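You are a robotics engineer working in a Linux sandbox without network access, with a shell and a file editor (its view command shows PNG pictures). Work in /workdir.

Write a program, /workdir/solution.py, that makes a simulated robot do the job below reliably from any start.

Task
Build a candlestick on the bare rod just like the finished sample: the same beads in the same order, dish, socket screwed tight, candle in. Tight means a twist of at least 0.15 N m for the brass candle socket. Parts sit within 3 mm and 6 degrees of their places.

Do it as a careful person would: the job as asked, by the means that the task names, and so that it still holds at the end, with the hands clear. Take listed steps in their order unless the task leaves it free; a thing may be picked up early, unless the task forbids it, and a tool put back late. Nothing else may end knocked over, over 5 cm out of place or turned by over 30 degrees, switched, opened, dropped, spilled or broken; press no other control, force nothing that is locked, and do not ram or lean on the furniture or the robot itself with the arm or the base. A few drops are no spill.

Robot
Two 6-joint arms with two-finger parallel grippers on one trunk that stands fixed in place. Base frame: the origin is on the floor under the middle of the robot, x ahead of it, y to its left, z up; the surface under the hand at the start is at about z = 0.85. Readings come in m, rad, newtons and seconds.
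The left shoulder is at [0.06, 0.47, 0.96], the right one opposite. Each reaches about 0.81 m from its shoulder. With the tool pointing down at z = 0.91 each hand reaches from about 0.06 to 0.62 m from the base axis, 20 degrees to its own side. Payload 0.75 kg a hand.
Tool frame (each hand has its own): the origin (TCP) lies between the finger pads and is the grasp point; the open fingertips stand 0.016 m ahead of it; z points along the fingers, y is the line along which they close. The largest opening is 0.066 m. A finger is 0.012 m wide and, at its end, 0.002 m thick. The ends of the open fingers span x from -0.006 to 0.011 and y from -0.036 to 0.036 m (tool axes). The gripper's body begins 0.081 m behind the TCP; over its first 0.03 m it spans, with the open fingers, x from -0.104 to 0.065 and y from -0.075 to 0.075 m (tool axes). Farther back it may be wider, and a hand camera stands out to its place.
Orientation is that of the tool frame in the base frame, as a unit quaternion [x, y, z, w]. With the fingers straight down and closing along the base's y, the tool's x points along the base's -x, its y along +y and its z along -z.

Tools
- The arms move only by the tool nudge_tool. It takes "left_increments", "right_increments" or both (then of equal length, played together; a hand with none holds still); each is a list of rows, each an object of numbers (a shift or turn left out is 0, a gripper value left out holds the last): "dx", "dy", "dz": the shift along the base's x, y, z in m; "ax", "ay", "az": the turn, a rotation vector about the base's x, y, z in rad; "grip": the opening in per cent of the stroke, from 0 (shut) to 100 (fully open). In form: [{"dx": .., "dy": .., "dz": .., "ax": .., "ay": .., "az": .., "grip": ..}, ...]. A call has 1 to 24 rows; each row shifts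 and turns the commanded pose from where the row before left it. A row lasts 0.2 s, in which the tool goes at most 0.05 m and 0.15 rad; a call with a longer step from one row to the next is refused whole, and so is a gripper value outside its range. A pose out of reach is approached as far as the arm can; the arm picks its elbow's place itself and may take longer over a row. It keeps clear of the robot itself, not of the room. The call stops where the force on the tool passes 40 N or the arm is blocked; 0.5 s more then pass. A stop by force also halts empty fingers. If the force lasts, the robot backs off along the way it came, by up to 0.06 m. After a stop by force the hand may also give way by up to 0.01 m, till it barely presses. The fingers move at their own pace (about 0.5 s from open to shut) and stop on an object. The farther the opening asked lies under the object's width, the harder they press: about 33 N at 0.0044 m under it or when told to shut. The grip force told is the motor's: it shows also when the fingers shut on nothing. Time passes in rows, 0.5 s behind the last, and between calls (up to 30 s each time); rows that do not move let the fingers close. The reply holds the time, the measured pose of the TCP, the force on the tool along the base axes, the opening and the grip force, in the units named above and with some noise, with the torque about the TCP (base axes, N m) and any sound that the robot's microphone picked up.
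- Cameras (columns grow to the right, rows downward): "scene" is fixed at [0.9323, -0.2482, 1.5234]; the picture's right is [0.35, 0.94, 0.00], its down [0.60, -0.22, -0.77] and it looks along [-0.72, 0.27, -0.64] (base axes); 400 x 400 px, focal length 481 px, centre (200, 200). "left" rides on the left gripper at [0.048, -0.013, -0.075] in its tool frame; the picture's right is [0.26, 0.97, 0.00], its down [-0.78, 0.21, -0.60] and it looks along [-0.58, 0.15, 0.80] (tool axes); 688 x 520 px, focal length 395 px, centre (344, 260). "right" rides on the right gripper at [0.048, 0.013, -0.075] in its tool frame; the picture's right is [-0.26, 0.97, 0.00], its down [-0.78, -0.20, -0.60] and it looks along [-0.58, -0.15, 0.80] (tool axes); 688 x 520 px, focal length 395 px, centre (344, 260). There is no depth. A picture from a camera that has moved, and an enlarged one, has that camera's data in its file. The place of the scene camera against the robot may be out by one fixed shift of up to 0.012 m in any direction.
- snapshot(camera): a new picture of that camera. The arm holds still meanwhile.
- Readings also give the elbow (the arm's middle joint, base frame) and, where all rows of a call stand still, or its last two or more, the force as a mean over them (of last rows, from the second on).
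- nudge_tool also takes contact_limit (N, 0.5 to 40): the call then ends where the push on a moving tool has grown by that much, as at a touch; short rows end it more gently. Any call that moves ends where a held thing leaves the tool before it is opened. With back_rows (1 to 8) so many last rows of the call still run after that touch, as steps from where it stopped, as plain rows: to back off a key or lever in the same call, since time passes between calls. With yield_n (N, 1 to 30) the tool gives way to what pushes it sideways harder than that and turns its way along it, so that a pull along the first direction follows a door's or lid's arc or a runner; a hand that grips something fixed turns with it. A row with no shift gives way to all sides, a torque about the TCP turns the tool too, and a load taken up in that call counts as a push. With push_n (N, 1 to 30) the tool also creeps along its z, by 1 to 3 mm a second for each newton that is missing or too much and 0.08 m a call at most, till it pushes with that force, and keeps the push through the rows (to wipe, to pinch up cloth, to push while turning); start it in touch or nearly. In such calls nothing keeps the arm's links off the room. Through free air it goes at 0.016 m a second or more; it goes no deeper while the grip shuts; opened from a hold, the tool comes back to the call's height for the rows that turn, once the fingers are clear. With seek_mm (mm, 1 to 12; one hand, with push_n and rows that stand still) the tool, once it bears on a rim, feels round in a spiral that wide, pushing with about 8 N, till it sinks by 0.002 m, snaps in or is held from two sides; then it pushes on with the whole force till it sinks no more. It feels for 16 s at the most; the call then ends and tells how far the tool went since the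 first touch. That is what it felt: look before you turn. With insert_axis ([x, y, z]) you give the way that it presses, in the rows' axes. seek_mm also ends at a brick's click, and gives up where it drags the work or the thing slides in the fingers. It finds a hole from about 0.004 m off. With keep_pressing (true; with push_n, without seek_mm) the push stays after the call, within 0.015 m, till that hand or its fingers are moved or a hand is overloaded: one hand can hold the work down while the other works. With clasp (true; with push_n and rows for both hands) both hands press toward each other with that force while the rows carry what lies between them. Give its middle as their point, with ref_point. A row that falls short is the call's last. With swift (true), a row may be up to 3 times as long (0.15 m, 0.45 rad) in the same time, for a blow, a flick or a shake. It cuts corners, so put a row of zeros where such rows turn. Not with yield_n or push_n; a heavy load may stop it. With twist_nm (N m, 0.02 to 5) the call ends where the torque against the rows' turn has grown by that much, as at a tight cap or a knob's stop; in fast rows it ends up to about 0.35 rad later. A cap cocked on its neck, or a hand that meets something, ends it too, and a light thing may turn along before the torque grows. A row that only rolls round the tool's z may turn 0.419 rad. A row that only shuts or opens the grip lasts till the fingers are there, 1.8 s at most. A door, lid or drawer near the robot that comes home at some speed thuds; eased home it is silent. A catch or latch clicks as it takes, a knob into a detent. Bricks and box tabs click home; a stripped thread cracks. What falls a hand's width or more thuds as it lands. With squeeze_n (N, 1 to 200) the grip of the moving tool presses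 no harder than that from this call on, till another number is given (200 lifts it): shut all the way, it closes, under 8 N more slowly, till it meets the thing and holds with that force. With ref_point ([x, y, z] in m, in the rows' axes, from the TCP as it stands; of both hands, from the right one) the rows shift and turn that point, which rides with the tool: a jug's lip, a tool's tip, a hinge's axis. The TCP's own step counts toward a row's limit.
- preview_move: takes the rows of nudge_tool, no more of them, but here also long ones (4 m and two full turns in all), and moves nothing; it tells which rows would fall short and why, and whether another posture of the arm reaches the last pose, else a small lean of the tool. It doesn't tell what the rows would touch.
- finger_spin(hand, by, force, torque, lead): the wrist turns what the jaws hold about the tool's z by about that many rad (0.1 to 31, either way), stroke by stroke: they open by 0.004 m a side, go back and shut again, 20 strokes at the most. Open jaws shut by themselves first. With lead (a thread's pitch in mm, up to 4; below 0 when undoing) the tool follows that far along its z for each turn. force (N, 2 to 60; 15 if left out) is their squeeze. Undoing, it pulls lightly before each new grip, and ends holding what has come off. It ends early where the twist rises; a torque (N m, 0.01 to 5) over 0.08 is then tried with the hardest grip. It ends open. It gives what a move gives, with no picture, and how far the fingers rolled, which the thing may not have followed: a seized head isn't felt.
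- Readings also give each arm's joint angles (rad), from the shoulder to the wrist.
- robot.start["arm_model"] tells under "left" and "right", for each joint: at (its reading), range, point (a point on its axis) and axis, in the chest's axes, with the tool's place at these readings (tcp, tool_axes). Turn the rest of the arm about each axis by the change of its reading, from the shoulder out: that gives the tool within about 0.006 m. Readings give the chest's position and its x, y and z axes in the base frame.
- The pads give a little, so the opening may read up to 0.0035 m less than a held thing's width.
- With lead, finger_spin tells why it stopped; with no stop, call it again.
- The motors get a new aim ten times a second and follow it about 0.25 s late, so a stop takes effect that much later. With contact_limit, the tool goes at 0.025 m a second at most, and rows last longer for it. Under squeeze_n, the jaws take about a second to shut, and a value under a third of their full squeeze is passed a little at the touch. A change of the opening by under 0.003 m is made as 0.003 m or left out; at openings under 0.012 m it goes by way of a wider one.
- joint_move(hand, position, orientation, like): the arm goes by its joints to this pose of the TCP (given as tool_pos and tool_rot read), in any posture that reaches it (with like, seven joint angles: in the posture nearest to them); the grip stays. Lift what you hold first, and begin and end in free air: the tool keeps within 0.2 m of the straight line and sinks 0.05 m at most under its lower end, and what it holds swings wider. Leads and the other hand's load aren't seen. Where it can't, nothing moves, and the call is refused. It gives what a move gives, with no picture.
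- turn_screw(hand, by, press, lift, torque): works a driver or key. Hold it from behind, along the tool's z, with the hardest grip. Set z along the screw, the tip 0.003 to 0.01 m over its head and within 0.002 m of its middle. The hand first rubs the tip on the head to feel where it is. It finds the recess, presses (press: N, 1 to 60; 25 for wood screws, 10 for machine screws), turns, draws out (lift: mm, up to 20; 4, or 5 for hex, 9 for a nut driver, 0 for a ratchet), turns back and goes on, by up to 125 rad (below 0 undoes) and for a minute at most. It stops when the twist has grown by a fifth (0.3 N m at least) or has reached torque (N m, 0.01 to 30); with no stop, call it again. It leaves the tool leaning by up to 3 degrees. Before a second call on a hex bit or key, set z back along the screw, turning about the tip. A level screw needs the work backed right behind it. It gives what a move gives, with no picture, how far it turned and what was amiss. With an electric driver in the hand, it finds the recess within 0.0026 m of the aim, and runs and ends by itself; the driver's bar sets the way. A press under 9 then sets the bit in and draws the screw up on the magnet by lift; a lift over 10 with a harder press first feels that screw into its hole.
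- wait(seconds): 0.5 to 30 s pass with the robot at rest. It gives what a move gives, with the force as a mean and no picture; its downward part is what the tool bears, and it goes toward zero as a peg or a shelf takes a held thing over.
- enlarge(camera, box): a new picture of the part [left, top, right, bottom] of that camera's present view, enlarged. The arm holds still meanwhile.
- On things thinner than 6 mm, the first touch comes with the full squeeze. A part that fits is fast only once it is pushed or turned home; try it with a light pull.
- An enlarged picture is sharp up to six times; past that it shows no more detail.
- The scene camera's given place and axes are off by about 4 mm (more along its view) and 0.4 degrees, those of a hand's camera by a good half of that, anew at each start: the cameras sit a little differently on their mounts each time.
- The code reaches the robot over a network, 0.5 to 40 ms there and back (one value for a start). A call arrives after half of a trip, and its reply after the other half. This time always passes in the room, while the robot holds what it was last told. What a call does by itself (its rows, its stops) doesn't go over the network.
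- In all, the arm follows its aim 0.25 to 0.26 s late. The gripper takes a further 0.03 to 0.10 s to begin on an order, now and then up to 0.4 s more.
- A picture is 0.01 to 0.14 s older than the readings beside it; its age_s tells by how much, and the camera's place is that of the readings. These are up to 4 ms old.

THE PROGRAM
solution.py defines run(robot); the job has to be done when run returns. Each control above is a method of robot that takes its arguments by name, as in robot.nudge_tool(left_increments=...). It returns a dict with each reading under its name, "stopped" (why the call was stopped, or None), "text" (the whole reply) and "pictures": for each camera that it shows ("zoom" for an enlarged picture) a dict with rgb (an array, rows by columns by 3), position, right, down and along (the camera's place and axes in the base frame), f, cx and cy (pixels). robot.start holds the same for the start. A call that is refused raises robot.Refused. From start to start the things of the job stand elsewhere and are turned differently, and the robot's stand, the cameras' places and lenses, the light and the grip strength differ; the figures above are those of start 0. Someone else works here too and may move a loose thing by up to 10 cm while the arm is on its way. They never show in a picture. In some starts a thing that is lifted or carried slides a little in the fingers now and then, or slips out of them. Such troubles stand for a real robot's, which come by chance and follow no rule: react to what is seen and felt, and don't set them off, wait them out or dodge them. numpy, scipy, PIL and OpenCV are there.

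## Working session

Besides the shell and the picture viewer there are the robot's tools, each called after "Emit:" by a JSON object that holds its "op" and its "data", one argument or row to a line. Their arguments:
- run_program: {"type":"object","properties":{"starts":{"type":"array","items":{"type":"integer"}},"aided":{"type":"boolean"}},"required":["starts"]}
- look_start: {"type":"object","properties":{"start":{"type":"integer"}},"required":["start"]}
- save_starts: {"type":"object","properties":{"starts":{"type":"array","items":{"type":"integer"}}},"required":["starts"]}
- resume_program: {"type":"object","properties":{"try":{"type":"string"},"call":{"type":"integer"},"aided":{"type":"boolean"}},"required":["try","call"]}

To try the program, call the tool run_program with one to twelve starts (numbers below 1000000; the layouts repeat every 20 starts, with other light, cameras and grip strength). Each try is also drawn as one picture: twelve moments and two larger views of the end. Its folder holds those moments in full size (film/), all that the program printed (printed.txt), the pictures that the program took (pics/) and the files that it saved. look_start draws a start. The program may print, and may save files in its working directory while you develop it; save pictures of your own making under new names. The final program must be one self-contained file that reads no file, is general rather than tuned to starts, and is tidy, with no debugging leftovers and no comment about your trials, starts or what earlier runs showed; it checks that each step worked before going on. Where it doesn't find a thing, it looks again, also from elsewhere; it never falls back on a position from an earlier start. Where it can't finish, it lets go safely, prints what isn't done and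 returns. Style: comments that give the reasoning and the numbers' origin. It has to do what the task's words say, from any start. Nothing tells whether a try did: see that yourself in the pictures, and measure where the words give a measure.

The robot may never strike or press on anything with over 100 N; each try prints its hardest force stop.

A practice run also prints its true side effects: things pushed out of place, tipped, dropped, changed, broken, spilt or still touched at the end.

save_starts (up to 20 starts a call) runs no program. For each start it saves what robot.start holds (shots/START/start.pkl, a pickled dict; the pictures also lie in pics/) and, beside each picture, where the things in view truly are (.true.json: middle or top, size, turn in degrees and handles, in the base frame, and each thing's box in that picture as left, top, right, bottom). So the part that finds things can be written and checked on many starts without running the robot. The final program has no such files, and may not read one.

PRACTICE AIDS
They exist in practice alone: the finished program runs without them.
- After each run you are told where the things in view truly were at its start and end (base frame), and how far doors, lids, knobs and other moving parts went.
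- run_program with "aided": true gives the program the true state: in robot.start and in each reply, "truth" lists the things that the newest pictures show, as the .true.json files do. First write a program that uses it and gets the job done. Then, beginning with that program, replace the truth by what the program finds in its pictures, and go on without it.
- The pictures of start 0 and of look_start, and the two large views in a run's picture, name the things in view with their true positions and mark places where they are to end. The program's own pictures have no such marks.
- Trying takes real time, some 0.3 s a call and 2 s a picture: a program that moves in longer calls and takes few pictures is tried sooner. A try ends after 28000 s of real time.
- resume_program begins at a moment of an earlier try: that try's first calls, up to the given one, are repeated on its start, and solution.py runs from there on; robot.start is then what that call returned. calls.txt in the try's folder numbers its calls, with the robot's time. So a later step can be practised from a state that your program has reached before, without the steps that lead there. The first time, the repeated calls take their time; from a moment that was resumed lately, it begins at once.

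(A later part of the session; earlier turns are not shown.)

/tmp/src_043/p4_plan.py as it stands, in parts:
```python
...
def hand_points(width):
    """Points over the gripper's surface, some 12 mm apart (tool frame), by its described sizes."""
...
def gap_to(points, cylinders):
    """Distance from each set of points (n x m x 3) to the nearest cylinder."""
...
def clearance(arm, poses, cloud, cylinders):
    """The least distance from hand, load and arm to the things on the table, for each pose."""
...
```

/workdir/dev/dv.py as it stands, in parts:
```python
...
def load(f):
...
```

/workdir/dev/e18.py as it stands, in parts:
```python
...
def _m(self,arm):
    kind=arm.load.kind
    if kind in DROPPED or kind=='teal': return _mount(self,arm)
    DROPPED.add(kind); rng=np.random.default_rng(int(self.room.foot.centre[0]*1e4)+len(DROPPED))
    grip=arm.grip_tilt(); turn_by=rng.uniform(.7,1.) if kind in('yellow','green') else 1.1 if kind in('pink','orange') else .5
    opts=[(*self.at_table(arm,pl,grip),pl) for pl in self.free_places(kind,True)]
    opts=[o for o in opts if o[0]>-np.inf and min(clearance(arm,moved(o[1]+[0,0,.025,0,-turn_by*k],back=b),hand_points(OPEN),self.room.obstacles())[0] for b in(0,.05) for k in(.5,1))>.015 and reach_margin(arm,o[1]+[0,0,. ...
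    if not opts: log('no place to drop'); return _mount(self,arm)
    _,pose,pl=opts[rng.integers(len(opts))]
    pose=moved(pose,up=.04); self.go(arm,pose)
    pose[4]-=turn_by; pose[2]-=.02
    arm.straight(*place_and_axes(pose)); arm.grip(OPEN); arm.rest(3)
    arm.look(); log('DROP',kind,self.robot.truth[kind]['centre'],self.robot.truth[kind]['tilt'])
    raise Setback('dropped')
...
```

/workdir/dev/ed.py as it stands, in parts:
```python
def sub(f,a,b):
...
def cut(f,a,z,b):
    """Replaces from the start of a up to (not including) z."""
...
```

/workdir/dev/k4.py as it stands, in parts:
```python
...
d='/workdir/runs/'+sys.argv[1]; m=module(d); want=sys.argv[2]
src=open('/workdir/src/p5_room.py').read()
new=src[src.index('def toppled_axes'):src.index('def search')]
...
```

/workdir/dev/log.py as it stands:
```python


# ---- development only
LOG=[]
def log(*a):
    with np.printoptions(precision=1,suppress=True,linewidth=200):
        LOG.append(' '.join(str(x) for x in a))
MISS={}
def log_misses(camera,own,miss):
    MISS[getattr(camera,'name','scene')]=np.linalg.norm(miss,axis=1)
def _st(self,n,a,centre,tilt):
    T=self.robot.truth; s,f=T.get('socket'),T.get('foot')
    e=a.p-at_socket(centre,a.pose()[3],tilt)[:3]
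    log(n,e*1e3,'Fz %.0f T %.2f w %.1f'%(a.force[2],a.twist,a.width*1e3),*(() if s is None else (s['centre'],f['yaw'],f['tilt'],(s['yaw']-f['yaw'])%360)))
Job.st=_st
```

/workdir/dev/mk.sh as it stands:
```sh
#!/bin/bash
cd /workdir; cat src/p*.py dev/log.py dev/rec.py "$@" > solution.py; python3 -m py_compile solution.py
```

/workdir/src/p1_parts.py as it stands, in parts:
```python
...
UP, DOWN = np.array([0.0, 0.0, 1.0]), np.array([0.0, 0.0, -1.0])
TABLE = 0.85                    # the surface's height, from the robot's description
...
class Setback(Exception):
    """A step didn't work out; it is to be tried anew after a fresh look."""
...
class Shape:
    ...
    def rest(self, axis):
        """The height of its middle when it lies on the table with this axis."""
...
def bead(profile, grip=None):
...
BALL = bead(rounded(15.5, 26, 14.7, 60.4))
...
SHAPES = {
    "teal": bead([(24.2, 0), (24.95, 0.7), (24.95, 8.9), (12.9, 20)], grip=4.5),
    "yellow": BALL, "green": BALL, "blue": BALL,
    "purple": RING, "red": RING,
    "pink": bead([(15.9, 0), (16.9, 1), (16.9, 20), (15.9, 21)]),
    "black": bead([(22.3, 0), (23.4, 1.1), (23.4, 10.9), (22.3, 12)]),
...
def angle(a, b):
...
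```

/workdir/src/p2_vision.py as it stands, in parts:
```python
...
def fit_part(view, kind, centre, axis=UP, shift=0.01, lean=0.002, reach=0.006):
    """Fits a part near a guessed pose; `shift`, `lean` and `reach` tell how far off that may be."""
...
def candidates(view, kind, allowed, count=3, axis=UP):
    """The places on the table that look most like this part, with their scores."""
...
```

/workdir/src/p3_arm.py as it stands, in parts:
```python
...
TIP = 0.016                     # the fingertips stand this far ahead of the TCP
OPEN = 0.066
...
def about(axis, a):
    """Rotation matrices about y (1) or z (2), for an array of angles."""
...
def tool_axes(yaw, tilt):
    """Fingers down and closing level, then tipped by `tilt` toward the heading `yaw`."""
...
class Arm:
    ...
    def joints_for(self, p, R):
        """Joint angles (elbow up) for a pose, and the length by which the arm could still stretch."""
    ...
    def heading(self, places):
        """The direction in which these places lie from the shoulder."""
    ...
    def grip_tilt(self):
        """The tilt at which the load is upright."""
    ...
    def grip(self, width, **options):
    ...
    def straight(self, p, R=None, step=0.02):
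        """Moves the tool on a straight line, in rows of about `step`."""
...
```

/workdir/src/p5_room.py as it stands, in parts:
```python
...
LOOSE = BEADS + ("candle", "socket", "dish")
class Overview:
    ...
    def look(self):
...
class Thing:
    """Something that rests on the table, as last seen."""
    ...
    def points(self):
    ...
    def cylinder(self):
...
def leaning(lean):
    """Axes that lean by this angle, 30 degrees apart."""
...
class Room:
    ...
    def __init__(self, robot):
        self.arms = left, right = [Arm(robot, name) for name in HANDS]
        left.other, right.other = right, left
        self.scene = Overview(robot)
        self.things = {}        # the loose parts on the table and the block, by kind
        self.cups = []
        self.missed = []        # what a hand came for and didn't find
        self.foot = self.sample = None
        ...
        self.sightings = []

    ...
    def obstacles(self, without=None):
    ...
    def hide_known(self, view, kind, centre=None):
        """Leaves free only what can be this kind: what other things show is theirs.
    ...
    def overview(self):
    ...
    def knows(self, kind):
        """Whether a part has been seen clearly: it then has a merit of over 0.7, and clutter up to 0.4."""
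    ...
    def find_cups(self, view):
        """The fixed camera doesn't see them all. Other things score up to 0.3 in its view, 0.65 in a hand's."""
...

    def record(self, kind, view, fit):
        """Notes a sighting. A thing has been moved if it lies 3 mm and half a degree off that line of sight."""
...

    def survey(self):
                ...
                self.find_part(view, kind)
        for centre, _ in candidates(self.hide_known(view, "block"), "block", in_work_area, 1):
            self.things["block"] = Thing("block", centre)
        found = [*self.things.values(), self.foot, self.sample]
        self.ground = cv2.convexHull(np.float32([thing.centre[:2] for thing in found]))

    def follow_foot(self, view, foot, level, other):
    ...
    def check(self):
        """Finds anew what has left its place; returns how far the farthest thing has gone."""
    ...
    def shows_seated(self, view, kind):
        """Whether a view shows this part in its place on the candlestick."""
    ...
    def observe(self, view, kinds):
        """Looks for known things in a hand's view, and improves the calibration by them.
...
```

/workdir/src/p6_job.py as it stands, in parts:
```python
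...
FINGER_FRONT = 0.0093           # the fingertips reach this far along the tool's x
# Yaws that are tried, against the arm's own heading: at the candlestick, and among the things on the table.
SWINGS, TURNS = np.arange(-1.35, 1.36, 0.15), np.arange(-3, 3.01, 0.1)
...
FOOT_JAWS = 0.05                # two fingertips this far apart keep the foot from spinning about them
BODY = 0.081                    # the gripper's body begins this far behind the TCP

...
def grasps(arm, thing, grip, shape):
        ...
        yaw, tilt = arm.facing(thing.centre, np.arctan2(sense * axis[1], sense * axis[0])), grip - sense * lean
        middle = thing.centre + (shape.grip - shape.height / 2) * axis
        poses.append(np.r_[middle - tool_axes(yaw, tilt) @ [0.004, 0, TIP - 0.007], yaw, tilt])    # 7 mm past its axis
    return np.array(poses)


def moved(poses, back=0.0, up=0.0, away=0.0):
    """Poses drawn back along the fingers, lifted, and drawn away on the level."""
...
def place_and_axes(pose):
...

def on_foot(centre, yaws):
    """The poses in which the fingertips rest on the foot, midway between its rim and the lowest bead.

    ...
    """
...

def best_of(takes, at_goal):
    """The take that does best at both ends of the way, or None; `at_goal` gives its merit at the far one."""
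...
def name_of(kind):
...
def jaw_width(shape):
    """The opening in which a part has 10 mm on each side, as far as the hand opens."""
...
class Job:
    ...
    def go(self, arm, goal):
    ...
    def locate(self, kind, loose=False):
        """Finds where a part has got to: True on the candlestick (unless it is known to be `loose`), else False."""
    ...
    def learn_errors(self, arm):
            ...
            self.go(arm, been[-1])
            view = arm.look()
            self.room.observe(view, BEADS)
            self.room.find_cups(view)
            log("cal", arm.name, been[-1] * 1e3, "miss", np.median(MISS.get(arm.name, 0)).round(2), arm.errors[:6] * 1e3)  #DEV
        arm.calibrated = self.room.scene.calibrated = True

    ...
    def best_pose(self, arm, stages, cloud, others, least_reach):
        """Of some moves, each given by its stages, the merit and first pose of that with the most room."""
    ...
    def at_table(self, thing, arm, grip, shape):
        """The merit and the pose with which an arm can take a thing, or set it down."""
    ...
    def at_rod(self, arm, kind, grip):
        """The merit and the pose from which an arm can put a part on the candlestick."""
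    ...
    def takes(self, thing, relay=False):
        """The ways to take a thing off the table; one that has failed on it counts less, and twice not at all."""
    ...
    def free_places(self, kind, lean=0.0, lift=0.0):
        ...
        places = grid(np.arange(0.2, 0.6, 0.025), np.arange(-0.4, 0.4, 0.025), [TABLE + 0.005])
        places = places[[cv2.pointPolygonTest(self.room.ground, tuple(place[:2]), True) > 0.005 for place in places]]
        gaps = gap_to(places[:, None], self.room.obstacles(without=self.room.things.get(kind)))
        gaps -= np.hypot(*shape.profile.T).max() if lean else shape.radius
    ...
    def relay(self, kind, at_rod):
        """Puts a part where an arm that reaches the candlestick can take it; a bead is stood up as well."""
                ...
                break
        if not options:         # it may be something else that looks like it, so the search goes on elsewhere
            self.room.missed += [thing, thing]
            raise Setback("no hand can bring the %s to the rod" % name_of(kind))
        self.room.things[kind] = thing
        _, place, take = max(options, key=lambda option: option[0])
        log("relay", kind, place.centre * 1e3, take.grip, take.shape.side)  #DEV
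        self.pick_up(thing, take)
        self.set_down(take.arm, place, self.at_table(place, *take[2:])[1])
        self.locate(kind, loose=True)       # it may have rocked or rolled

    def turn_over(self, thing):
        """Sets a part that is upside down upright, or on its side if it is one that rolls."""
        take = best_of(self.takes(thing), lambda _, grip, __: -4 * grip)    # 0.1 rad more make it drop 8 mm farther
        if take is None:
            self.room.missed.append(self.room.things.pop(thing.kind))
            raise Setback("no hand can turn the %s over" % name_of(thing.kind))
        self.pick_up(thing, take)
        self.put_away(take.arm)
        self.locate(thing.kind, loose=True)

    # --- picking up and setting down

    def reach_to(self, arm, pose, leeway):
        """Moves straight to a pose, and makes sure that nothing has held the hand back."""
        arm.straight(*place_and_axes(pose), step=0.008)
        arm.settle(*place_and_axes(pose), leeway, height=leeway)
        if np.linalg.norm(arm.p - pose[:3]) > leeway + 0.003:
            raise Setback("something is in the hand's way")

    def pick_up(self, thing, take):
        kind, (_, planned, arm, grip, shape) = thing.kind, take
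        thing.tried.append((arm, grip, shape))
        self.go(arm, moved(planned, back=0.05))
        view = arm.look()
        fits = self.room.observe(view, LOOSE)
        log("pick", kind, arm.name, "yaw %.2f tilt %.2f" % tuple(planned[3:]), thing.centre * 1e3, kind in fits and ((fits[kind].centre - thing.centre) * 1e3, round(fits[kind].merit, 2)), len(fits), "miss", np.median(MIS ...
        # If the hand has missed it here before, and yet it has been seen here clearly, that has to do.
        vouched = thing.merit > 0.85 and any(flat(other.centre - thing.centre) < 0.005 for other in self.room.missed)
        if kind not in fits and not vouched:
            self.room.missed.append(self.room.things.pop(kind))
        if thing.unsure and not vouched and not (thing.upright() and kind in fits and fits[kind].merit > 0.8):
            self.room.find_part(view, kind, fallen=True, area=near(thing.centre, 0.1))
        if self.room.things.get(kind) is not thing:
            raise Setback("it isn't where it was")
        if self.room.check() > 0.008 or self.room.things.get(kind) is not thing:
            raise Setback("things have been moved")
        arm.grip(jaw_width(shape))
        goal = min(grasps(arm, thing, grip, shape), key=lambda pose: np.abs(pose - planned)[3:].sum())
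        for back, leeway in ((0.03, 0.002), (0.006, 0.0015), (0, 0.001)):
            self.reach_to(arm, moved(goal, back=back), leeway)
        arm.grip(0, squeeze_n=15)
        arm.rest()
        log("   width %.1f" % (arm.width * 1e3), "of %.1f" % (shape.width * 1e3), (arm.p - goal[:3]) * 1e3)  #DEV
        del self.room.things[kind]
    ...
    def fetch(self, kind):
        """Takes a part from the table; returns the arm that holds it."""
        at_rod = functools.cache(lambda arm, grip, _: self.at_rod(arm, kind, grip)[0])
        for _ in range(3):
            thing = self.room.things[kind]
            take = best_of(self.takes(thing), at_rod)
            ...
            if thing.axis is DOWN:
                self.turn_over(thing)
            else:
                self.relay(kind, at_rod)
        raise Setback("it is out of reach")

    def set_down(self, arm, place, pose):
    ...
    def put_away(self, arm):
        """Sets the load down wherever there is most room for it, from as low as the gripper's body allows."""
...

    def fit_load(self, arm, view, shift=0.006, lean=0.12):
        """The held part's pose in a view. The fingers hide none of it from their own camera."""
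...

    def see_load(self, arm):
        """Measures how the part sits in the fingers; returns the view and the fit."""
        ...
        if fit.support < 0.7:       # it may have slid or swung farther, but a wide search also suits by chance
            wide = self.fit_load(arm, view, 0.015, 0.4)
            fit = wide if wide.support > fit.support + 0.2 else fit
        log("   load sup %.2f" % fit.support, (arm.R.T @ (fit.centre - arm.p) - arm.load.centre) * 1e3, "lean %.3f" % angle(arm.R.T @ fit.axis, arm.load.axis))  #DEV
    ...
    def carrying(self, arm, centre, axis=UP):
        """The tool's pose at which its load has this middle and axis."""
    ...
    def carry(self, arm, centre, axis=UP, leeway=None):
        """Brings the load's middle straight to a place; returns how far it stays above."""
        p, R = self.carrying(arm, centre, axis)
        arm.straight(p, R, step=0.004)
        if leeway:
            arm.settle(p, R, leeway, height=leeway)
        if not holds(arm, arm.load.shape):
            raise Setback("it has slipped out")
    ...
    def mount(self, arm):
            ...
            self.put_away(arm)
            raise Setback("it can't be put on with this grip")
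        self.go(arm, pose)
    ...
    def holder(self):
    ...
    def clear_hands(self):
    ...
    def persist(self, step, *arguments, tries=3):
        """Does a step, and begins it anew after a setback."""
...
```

```bash
cd /workdir && python3 - <<'E'
import sys,re; sys.path.insert(0,'dev'); from ed import *
f='p5_room.py'
sub(f,'''        for centre, _ in candidates(self.hide_known(view, "block"), "block", in_work_area, 1):
            self.things["block"] = Thing("block", centre)
        found = [*self.things.values(), self.foot, self.sample]
        self.ground = cv2.convexHull(np.float32([thing.centre[:2] for thing in found]))
''','''        self.find_block(view)
        found = [*filter(lambda thing: thing.kind == "block" or self.knows(thing.kind), self.things.values())]
        self.ground = cv2.convexHull(np.float32([thing.centre[:2] for thing in found + [self.foot, self.sample]]))

    def inland(self, place):
        """How far a place lies inside the ground that is known to be table."""
        return cv2.pointPolygonTest(self.ground, tuple(place[:2]), True)
''')
sub(f,'''        found = [*filter(lambda thing: thing.kind == "block" or self.knows(thing.kind), self.things.values())]
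''','''        found = [thing for kind, thing in self.things.items() if kind == "block" or self.knows(kind)]
''')
sub(f,'''    def record(self, kind, view, fit):''','''    def find_block(self, view):
        """Paper cups look much like the candle's block, so all views so far vote on its place."""
        self.block_votes += candidates(self.hide_known(view, "block"), "block", in_work_area, 1)
        if self.block_votes:
            places, scores = map(np.array, zip(*self.block_votes))
            backing = (np.linalg.norm(places[:, None] - places, axis=2) < 0.03) * scores ** 2
            self.things["block"] = Thing("block", np.average(places, axis=0, weights=max(backing, key=sum)))

    def record(self, kind, view, fit):''')
sub(f,'''        self.cups = []
''','''        self.cups, self.block_votes = [], []
''')
f='p6_job.py'
sub(f,'''            self.room.find_cups(view)
''','''            self.room.find_cups(view)
            self.room.find_block(view)
''')
sub(f,'''        places = places[[cv2.pointPolygonTest(self.room.ground, tuple(place[:2]), True) > 0.005 for place in places]]
''','''        places = places[[self.room.inland(place) > 0.005 for place in places]]
''')
cut(f,'''def on_foot(centre, yaws):''','''def best_of(''','''def with_tips_at(x, y, z, yaws, tilt):
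    """The poses in which the fingertips' lowest edge lies at a place."""
    x, y, z, yaws, tilts = np.broadcast_arrays(x, y, z, yaws, tilt)
    return np.c_[np.c_[x, y, z] - tool_axes(yaws, tilts) @ [FINGER_FRONT, 0, TIP], yaws, tilts]


def on_foot(centre, yaws):
    """The poses in which the fingertips rest on the foot, midway between its rim and the lowest bead.

    At a tilt of 0.95 the gripper's body passes the dish, and its camera the table, by over 15 mm.
    """
    return with_tips_at(centre[0] - 0.035 * np.cos(yaws), centre[1] - 0.035 * np.sin(yaws), TABLE + 0.019, yaws, 0.95)


''')
cut(f,'''        if not options:         # it may be something else''','''    # --- picking up and setting down''','''        self.room.things[kind] = thing
        if not options:
            return self.get_out(thing)
        _, place, take = max(options, key=lambda option: option[0])
        log("relay", kind, place.centre * 1e3, take.grip, take.shape.side)  #DEV
        self.pick_up(thing, take)
        self.set_down(take.arm, place, self.at_table(place, *take[2:])[1])

    def get_out(self, thing):
        """Brings a part into the open. One that is upside down ends upright, or on its side if it rolls."""
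        # With a turning grip, 0.1 rad more make it drop 8 mm farther.
        take = best_of(self.takes(thing, relay=True), lambda _, grip, __: -4 * grip * (thing.axis is DOWN))
        if take is None:
            return self.shove(thing)
        log("get out", thing.kind, take.grip)  #DEV
        self.pick_up(thing, take)
        self.put_away(take.arm)

    def shoves(self, thing):
        """The ways to push a part toward more room: merit, arm, first pose, and the fingertips' shift."""
        room, cloud, others = self.room, hand_points(SHOVE_JAWS), self.room.obstacles(without=thing)
        for way, arm, tilt in itertools.product(leaning(np.pi / 2), self.arms, (0, 0.3, 0.6)):
            gaps = gap_to(thing.points() + np.linspace(0, SHOVE, 6)[:, None, None] * way, others)
            inland = room.inland(thing.centre + SHOVE * way) > min(room.inland(thing.centre), 0)
            behind = thing.centre - (thing.cylinder()[2] + 0.015) * way
            shift = (np.max(thing.points() @ -way) + behind @ way - SHOVE) * -way
            poses = with_tips_at(*behind[:2], TABLE + 0.005, arm.heading(behind) + TURNS, tilt)
            poses = poses[clearance(arm, poses, cloud, [thing.cylinder()]) > 0.003]
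            if len(poses) and inland and gaps.min() > min(gaps[0], 0.003) - 0.003:
                stages = [moved(poses, back=back) for back in (0, 0.025, 0.05)]
                stages += [poses + share * np.r_[shift, 0, 0] for share in (0.25, 0.5, 0.75, 1)]
                merit, pose = self.best_pose(arm, stages, cloud, others, 0.006)
                yield merit + 2 * min(gaps[-1] / 0.02, 1), arm, pose, shift

    def shove(self, thing):
        """Pushes a part that no hand can take, at 20 mm a second so that it doesn't roll on."""
        merit, arm, pose, shift = max(self.shoves(thing), key=lambda way: way[0], default=[-np.inf] * 4)
        if merit == -np.inf:    # it may be something else that looks like it, so the search goes on elsewhere
            self.room.missed += 2 * [self.room.things.pop(thing.kind)]
            raise Setback("no hand can get at the %s" % name_of(thing.kind))
        log("shove", thing.kind, arm.name, pose * 1e3, shift * 1e3, "merit %.2f" % merit)  #DEV
        self.come_to(thing, arm, pose)
        arm.grip(SHOVE_JAWS)
        for back in (0.02, 0):
            self.reach_to(arm, moved(pose, back=back), 0.002)
        del self.room.things[thing.kind]
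        arm.straight(arm.p + shift, step=0.004)
        arm.straight(*place_and_axes(moved(arm.pose(), back=0.05)), step=0.01)

''')
cut(f,'''    def pick_up(self, thing, take):''','''        view = arm.look()
        fits = self.room.observe(view, LOOSE)''','''    def come_to(self, thing, arm, planned):
        """Brings a hand to 50 mm short of its pose at a part, and sees from there that the part is as thought."""
        kind = thing.kind
        self.go(arm, moved(planned, back=0.05))
        arm.grip(OPEN)
''')
sub(f,'''            raise Setback("things have been moved")
        arm.grip(jaw_width(shape))
''','''            raise Setback("things have been moved")

    def pick_up(self, thing, take):
        kind, (_, planned, arm, grip, shape) = thing.kind, take
        thing.tried.append((arm, grip, shape))
        self.come_to(thing, arm, planned)
        arm.grip(jaw_width(shape))
''')
sub(f,'''        arm.grip(OPEN)
        view = arm.look()''','''        view = arm.look()''')
sub(f,'''        for _ in range(3):
            thing = self.room.things[kind]''','''        for _ in range(4):
            thing = self.room.things[kind]''')
sub(f,'''                self.turn_over(thing)
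            else:
                self.relay(kind, at_rod)
''','''                self.get_out(thing)
            else:
                self.relay(kind, at_rod)
            self.locate(kind, loose=True)       # it may have rocked or rolled
''')
sub(f,'''BODY = 0.081 ''','''SHOVE, SHOVE_JAWS = 0.045, 0.012    # a part is pushed this far to get a finger past it, and cradled by this opening
BODY = 0.081 ''')
sub(f,'''        p, R = self.carrying(arm, centre, axis)
        arm.straight(p, R, step=0.004)
''','''        p, R = self.carrying(arm, centre, axis)
        if arm.joints_for(p, R)[1] < 0.004:     # a load that has swung in the fingers can ask for more reach
            raise Setback("the arm is too short for this grip")
        arm.straight(p, R, step=0.004)
''')
cut(f,'''    def fit_load(self, arm, view''','''    def see_load''','''    def fit_load(self, arm, view, shift=0.006, lean=0.12, swing=0.0):
        """The held part's pose in a view, if it has swung by about `swing` round the line between the fingertips."""
        if view.camera is arm:      # the fingers hide none of it from their own camera
            view.free[:] = 1
        centre = PINCH + about(1, swing) @ (arm.load.centre - PINCH)
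        axis = about(1, swing) @ arm.load.axis
        return fit_part(view, arm.load.kind, arm.p + arm.R @ centre, arm.R @ axis, shift, lean, shift)

''')
sub(f,'''            wide = self.fit_load(arm, view, 0.015, 0.4)
''','''            wides = [self.fit_load(arm, view, 0.015, 0.4, swing) for swing in (0, 0.5, -0.5, 1, -1, 1.5, -1.5)]
            wide = max(wides, key=lambda wide: wide.support - 0.15 * (wide is not wides[0]))
''')
sub(f,'''        middle = thing.centre + (shape.grip - shape.height / 2) * axis
        poses.append(np.r_[middle - tool_axes(yaw, tilt) @ [0.004, 0, TIP - 0.007], yaw, tilt])    # 7 mm past its axis
''','''        middle = thing.centre + (shape.grip - shape.height / 2) * axis
        poses.append(np.r_[middle - tool_axes(yaw, tilt) @ PINCH, yaw, tilt])
''')
sub(f,'''# Yaws that are tried''','''PINCH = np.array([0.004, 0, TIP - 0.007])       # the middle of where the fingers bear on a part
# Yaws that are tried''')
E
cat dev/ed.py; grep -n "def over_table" -A5 src/p6_job.py | head -3; dev/final.sh; python3 dev/shadow.py; awk 'length>120' src/*.py | grep -v "#DEV"; cat dev/e16.py dev/rec.py dev/e20.py; grep -n "def log" -B3 -A12 dev/log.py | head -70
```

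```text
def sub(f,a,b):
    f='/workdir/src/'+f; s=open(f).read(); assert s.count(a)==1,(f,a,s.count(a)); open(f,'w').write(s.replace(a,b))
def cut(f,a,z,b):
    """Replaces from the start of a up to (not including) z."""
    f='/workdir/src/'+f; s=open(f).read(); assert s.count(a)==1,(f,a,s.count(a)); i=s.index(a); j=s.index(z,i); open(f,'w').write(s[:i]+b+s[j:])
77:def over_table(poses):
78-    """How far the gripper's body stays over the table: its camera on one side, its block on the other."""
79-    corners = np.array([[0.065, 0, -0.068], [-0.104, 0, -BODY]])
  2403  16038 123991 solution.py
unused ['__init__', 'run']
undefined set()
_run=run
def run(robot):
    import traceback,time
    robot=Rec(robot); t0=time.time()
    try: _run(robot)
    except Exception: log(traceback.format_exc()); print('EXC')
    finally:
        log('real %.0f s cpu %.0f'%(time.time()-t0,time.process_time()))
        robot.save(); open('log.txt','w').write('\n'.join(LOG))


# ---- development only: records every call
import pickle as _pk
class Rec:
    def __init__(s,r):
        s._r=r; s.start=r.start; s.Refused=r.Refused; s.log=[]; s.truth={}; s.n=0; s._t(r.start); s.clock=0
    def _t(s,r):
        K={'teal':'teal','yellow':'yellow','green':'green','blue':'blue ball','purple':'purple','red':'red ring','pink':'pink','black':'black disc','orange':'orange','dish':'drip dish','socket':'socket','candle':'cream candle','foot':'candlestick foot','sample':'sample','block':'candle block'}
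        for t in r.get('truth') or []:
            for k,n in K.items():
                if n in t['name'] and 'centre' in t: s.truth[k]=t
            if 'cup' in t['name']: s.truth['cup%d'%round(t['centre'][1]*20)]=t
    def __getattr__(s,name):
        f=getattr(s._r,name)
        def g(**k):
            r=f(**k); s._t(r); s.n+=1; s.clock=r.get('clock',s.clock)
            d={a:b for a,b in r.items() if a!='pictures'}; d.update(call=name,args=k,n=s.n)
            if r.get('pictures'): d['pics']={c:{a:b for a,b in p.items() if a!='rgb'} for c,p in r['pictures'].items()}
            s.log.append(d); return r
        return g
    def save(s,**k): _pk.dump(dict(log=s.log,start=s.start,**k),open('log.pkl','wb'))
def _register():
    import sys,types
    m=types.ModuleType('sol'); m.__dict__.update(globals()); sys.modules['sol']=m
    for v in list(globals().values()):
        if isinstance(v,type) and v.__module__==__name__: v.__module__='sol'
def checkpoint(job,name):
    _register()
    class P(_pk.Pickler):
        def persistent_id(s,o): return 'robot' if isinstance(o,Rec) else None
    with open('ckpt_%s.pkl'%name,'wb') as f: P(f).dump((job,job.robot.n,job.robot.truth))
    log('CHECKPOINT',name,'call',job.robot.n)
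def restore(robot,path):
    _register()
    class U(_pk.Unpickler):
        def persistent_load(s,o): return robot
    job,robot.n,t=U(open(path,'rb')).load(); robot.truth={**t,**robot.truth}
    return job
# Turns parts upside down on purpose, then has the program find and right them.
def _truth(self,kind):
    t=self.robot.truth.get(kind); return t and (np.array(t['centre'])*1e3,t['tilt'])
def _take(self,thing,grips):
    takes=[Take(*self.at_table(thing,arm,g,thing.shape),arm,g,thing.shape) for arm in self.arms for g in grips]
    take=best_of(takes,lambda *w:0)
    if not take: raise Setback('dev: no take')
    self.pick_up(thing,take); return take.arm,take.grip
def _release(self,arm,kind,tilt,z):
    rng=np.random.default_rng(self.robot.n); pl=self.free_places(kind,1.5)[::6]; best=[]
    for p in pl:
        yaws=arm.heading(p.centre)+TURNS; poses=np.c_[np.tile(np.r_[p.centre[:2],TABLE+z],(len(yaws),1)),yaws,0*yaws+tilt]
        m,pose=self.best_pose(arm,[poses,moved(poses,back=.05),moved(poses,up=.04)],hand_points(OPEN),self.room.obstacles(),.01)
        best.append((m+.3*rng.random(),pose))
    m,pose=max(best,key=lambda b:b[0])
    if m==-np.inf: raise Setback('dev: no room')
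    self.go(arm,moved(pose,up=.04)); self.reach_to(arm,pose,.002)
    self.room.things[kind]=Thing(kind,np.r_[pose[:2],TABLE+.01]); self.let_go(arm,back=.05); arm.look()
def _flip(self,kind):
    arm,grip=_take(self,self.room.things[kind],(-.6,-.65))
    if kind!='socket': return _release(self,arm,kind,grip+(2.0 if kind=='dish' else 1.95),.062)
    _release(self,arm,kind,grip+1.57,.025); self.locate(kind,True)
    arm,grip=_take(self,self.room.things[kind],(-2.25,-2.2))
    pl=[Thing(kind,p.centre+.0055*UP,DOWN) for p in self.free_places(kind)]
    m,pose,p=max([(*self.at_table(p,arm,grip+2*np.pi,p.shape),p) for p in pl],key=lambda o:o[0])
    if m==-np.inf: raise Setback('dev: no room')
    self.set_down(arm,p,pose); arm.look()
def _build(self):
    self.persist(self.clear_view); self.persist(self.survey)
    for arm in self.arms[::-1]: self.persist(self.learn_errors, arm)
    self.persist(self.survey)
    for kind in ("socket","teal","dish"):
        try:
            _flip(self,kind); log('RESULT flipped',kind,_truth(self,kind),self.robot.n)
            self.room.things.pop(kind,None); self.locate(kind,True)
            for i in range(3):
                t=self.room.things[kind]; log('RESULT found',kind,t.centre*1e3,t.axis*100,_truth(self,kind),self.robot.n)
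                if _truth(self,kind)[1]<170: break
                if FORCE: t.axis=DOWN
                try:
                    if t.axis is DOWN: self.turn_over(t)
                    else: a=self.fetch(kind); log('RESULT FETCHED WRONGLY'); self.put_away(a); break
                except Setback as e:
                    log('RESULT setback',e); self.clear_hands()
                    if self.holder(): self.persist(self.put_away,self.holder())
                    if kind not in self.room.things: self.locate(kind,True)
        except Setback as e:
            log('RESULT setback',e); self.clear_hands(); self.room.missed=[]
            if self.holder(): self.persist(self.put_away,self.holder())
    self.to_do=[]
Job.build=_build; FORCE=False
2-
3-# ---- development only
4-LOG=[]
5:def log(*a):
6-    with np.printoptions(precision=1,suppress=True,linewidth=200):
7-        LOG.append(' '.join(str(x) for x in a))
8-MISS={}
9:def log_misses(camera,own,miss):
10-    MISS[getattr(camera,'name','scene')]=np.linalg.norm(miss,axis=1)
11-def _st(self,n,a,centre,tilt):
12-    T=self.robot.truth; s,f=T.get('socket'),T.get('foot')
13-    e=a.p-at_socket(centre,a.pose()[3],tilt)[:3]
14-    log(n,e*1e3,'Fz %.0f T %.2f w %.1f'%(a.force[2],a.twist,a.width*1e3),*(() if s is None else (s['centre'],f['yaw'],f['tilt'],(s['yaw']-f['yaw'])%360)))
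15-Job.st=_st
```

```bash
cd /workdir && python3 - <<'E'
import sys,re; sys.path.insert(0,'dev'); from ed import *
sub('p6_job.py','''(np.max(thing.points() @ -way) + behind @ way - SHOVE) * -way''','''(np.min((thing.points() - behind) @ way) + SHOVE) * way''')
E
cat dev/slips.py; grep -l "held thing left" runs/0[34]*/printed.txt | wc -l; ls -d runs/0[34]* | wc -l; timeout 500 python3 dev/slips.py $(grep -l "held thing left" runs/0[34]*/printed.txt | xargs -n1 dirname | xargs -n1 basename) 2>&1 | cut -c1-200 | tail -50
```

```text
import pickle,numpy as np,glob,sys,os
np.set_printoptions(precision=0,suppress=True)
for d in sorted(glob.glob('/workdir/runs/0[23]*')):
    if not os.path.exists(d+'/log.pkl'): continue
    if len(sys.argv)>1 and not any(a in d for a in sys.argv[1:]): continue
    L=pickle.load(open(d+'/log.pkl','rb'))['log']
    def T(r):
        t=r.get('truth') or []; t=t['things'] if isinstance(t,dict) else t
        return {x['name']:np.array(x['centre']) for x in t if 'centre' in x}
    for i,r in enumerate(L):
        if 'held thing left' in str(r.get('stopped')):
            h='left' if 'left hand' in r['stopped'] else 'right'
            j=max(k for k in range(i) if L[k].get(h+'_tool_pos') is not None)
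            p0=np.array(L[j][h+'_tool_pos']); t=T(L[j])
            if not t: print(d[-14:],i,'no truth'); continue
            n=min(t,key=lambda n:np.linalg.norm(t[n]-p0))
            after=[T(x)[n] for x in L[i+1:i+8] if n in T(x)]
            p=np.array(r[h+'_tool_pos'])
            print(os.path.basename(d),i,n,'from',p0*1e3,'stop at',p*1e3,r['stopped'][11:17],'ends',after and after[-1]*1e3,'moved',after and (after[-1]-p)[:2]*1e3)
14
90
034_start403 123 yellow ball bead from [406.  16. 905.] stop at [ 404.   18. 1053.] row 9  ends [171.  -7.  61.] moved [-233.  -25.]
037_start41 390 brass candle socket from [ 328. -234.  915.] stop at [ 330. -238. 1022.] row 6  ends [ 309. -232.  864.] moved [-21.   6.]
037_start43 113 yellow ball bead from [407.  17. 874.] stop at [406.  15. 908.] row 5  ends [403.  19. 863.] moved [-3.  4.]
037_start44 335 grey drip dish from [440.  90. 910.] stop at [ 431.   86. 1042.] row 9  ends [431.  88. 855.] moved [0. 2.]
038_start51 370 grey drip dish from [ 365.   62. 1083.] stop at [ 365.   60. 1064.] row 5  ends [452.  66. 854.] moved [87.  6.]
038_start54 271 orange spindle bead from [354. 178. 866.] stop at [356. 179. 904.] row 5  ends [360. 181. 860.] moved [4. 2.]
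038_start57 432 brass candle socket from [ 416. -179.  907.] stop at [ 420. -182. 1006.] row 5  ends [ 474. -185.  864.] moved [54. -3.]
039_start44 163 teal cone bead from [ 337. -195.  919.] stop at [ 320. -213. 1001.] row 5  ends [ 271. -167.  868.] moved [-49.  46.]
```

```bash
cd /workdir && cat > dev/e21.py <<'E'
# Lets parts fall on purpose, then has the program find and take them again.
def _truth(self,kind):
    t=self.robot.truth.get(kind); return t and (np.array(t['centre'])*1e3,t['tilt'])
def _get(self,kind):
    room=self.room; room.check()
    if self.holder():
        self.failures+=1
        if self.failures%3==0: self.put_away(self.holder())
    if not self.holder() and not room.knows(kind): self.locate(kind,True)
    arm=self.holder() or self.fetch(kind)
    merit,pose=self.at_rod(arm,kind,arm.grip_tilt())
    if merit==-np.inf or arm.load.shape.side:
        self.put_away(arm); raise Setback("it can't be put on with this grip")
    fit=self.see_load(arm)[1]; t=_truth(self,kind)
    log('RESULT holds',kind,'tilt true',t[1],'thought %.0f'%np.degrees(angle(fit.axis,UP)))
    return arm,pose
def _build(self):
    self.persist(self.clear_view); self.persist(self.survey)
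    for arm in self.arms[::-1]: self.persist(self.learn_errors, arm)
    self.persist(self.survey)
    rng=np.random.default_rng(int(abs(self.room.foot.centre[0])*1e7))
    for kind in KINDS:
        if not self.room.knows(kind): self.persist(self.locate,kind,True)
    for kind in KINDS:
        try:
            for i in range(DROPS+1):
                t0=self.robot.clock
                arm,pose=self.persist(_get.__get__(self),kind,tries=12)
                log('RESULT got',kind,i,'%.0f s'%(self.robot.clock-t0),self.robot.n)
                if i==DROPS: self.persist(self.put_away,arm); self.persist(self.locate,kind,True); break
                try:
                    u=rng.random()
                    if u<.3: self.go(arm,pose+np.r_[rng.normal(size=2)*.012,0,0,0])
                    else: self.go(arm,moved(arm.pose(),up=rng.uniform(.001,.06 if SHAPES[kind] is BALL else .14)))
                    arm.grip(OPEN); log('RESULT dropped',kind,'from',arm.p*1e3)
                except Setback as e: log('RESULT dev setback',e); arm.grip(OPEN)
                arm.load=None; arm.rest(2); self.clear_hands()
                if self.room.shows_seated(self.room.overview(),kind): self.room.built.append(kind); log('RESULT on rod'); break
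                log('RESULT lies',kind,_truth(self,kind))
        except GiveUp as e:
            log('RESULT GAVE UP',kind,e,_truth(self,kind),self.robot.n); self.clear_hands()
            if self.holder(): self.persist(self.put_away,self.holder())
    self.to_do=[]
Job.build=_build; KINDS=('candle','green','socket','pink','yellow','teal','dish','orange'); DROPS=2
E
dev/mk.sh dev/e16.py dev/e21.py
```

```text
(no output)
```

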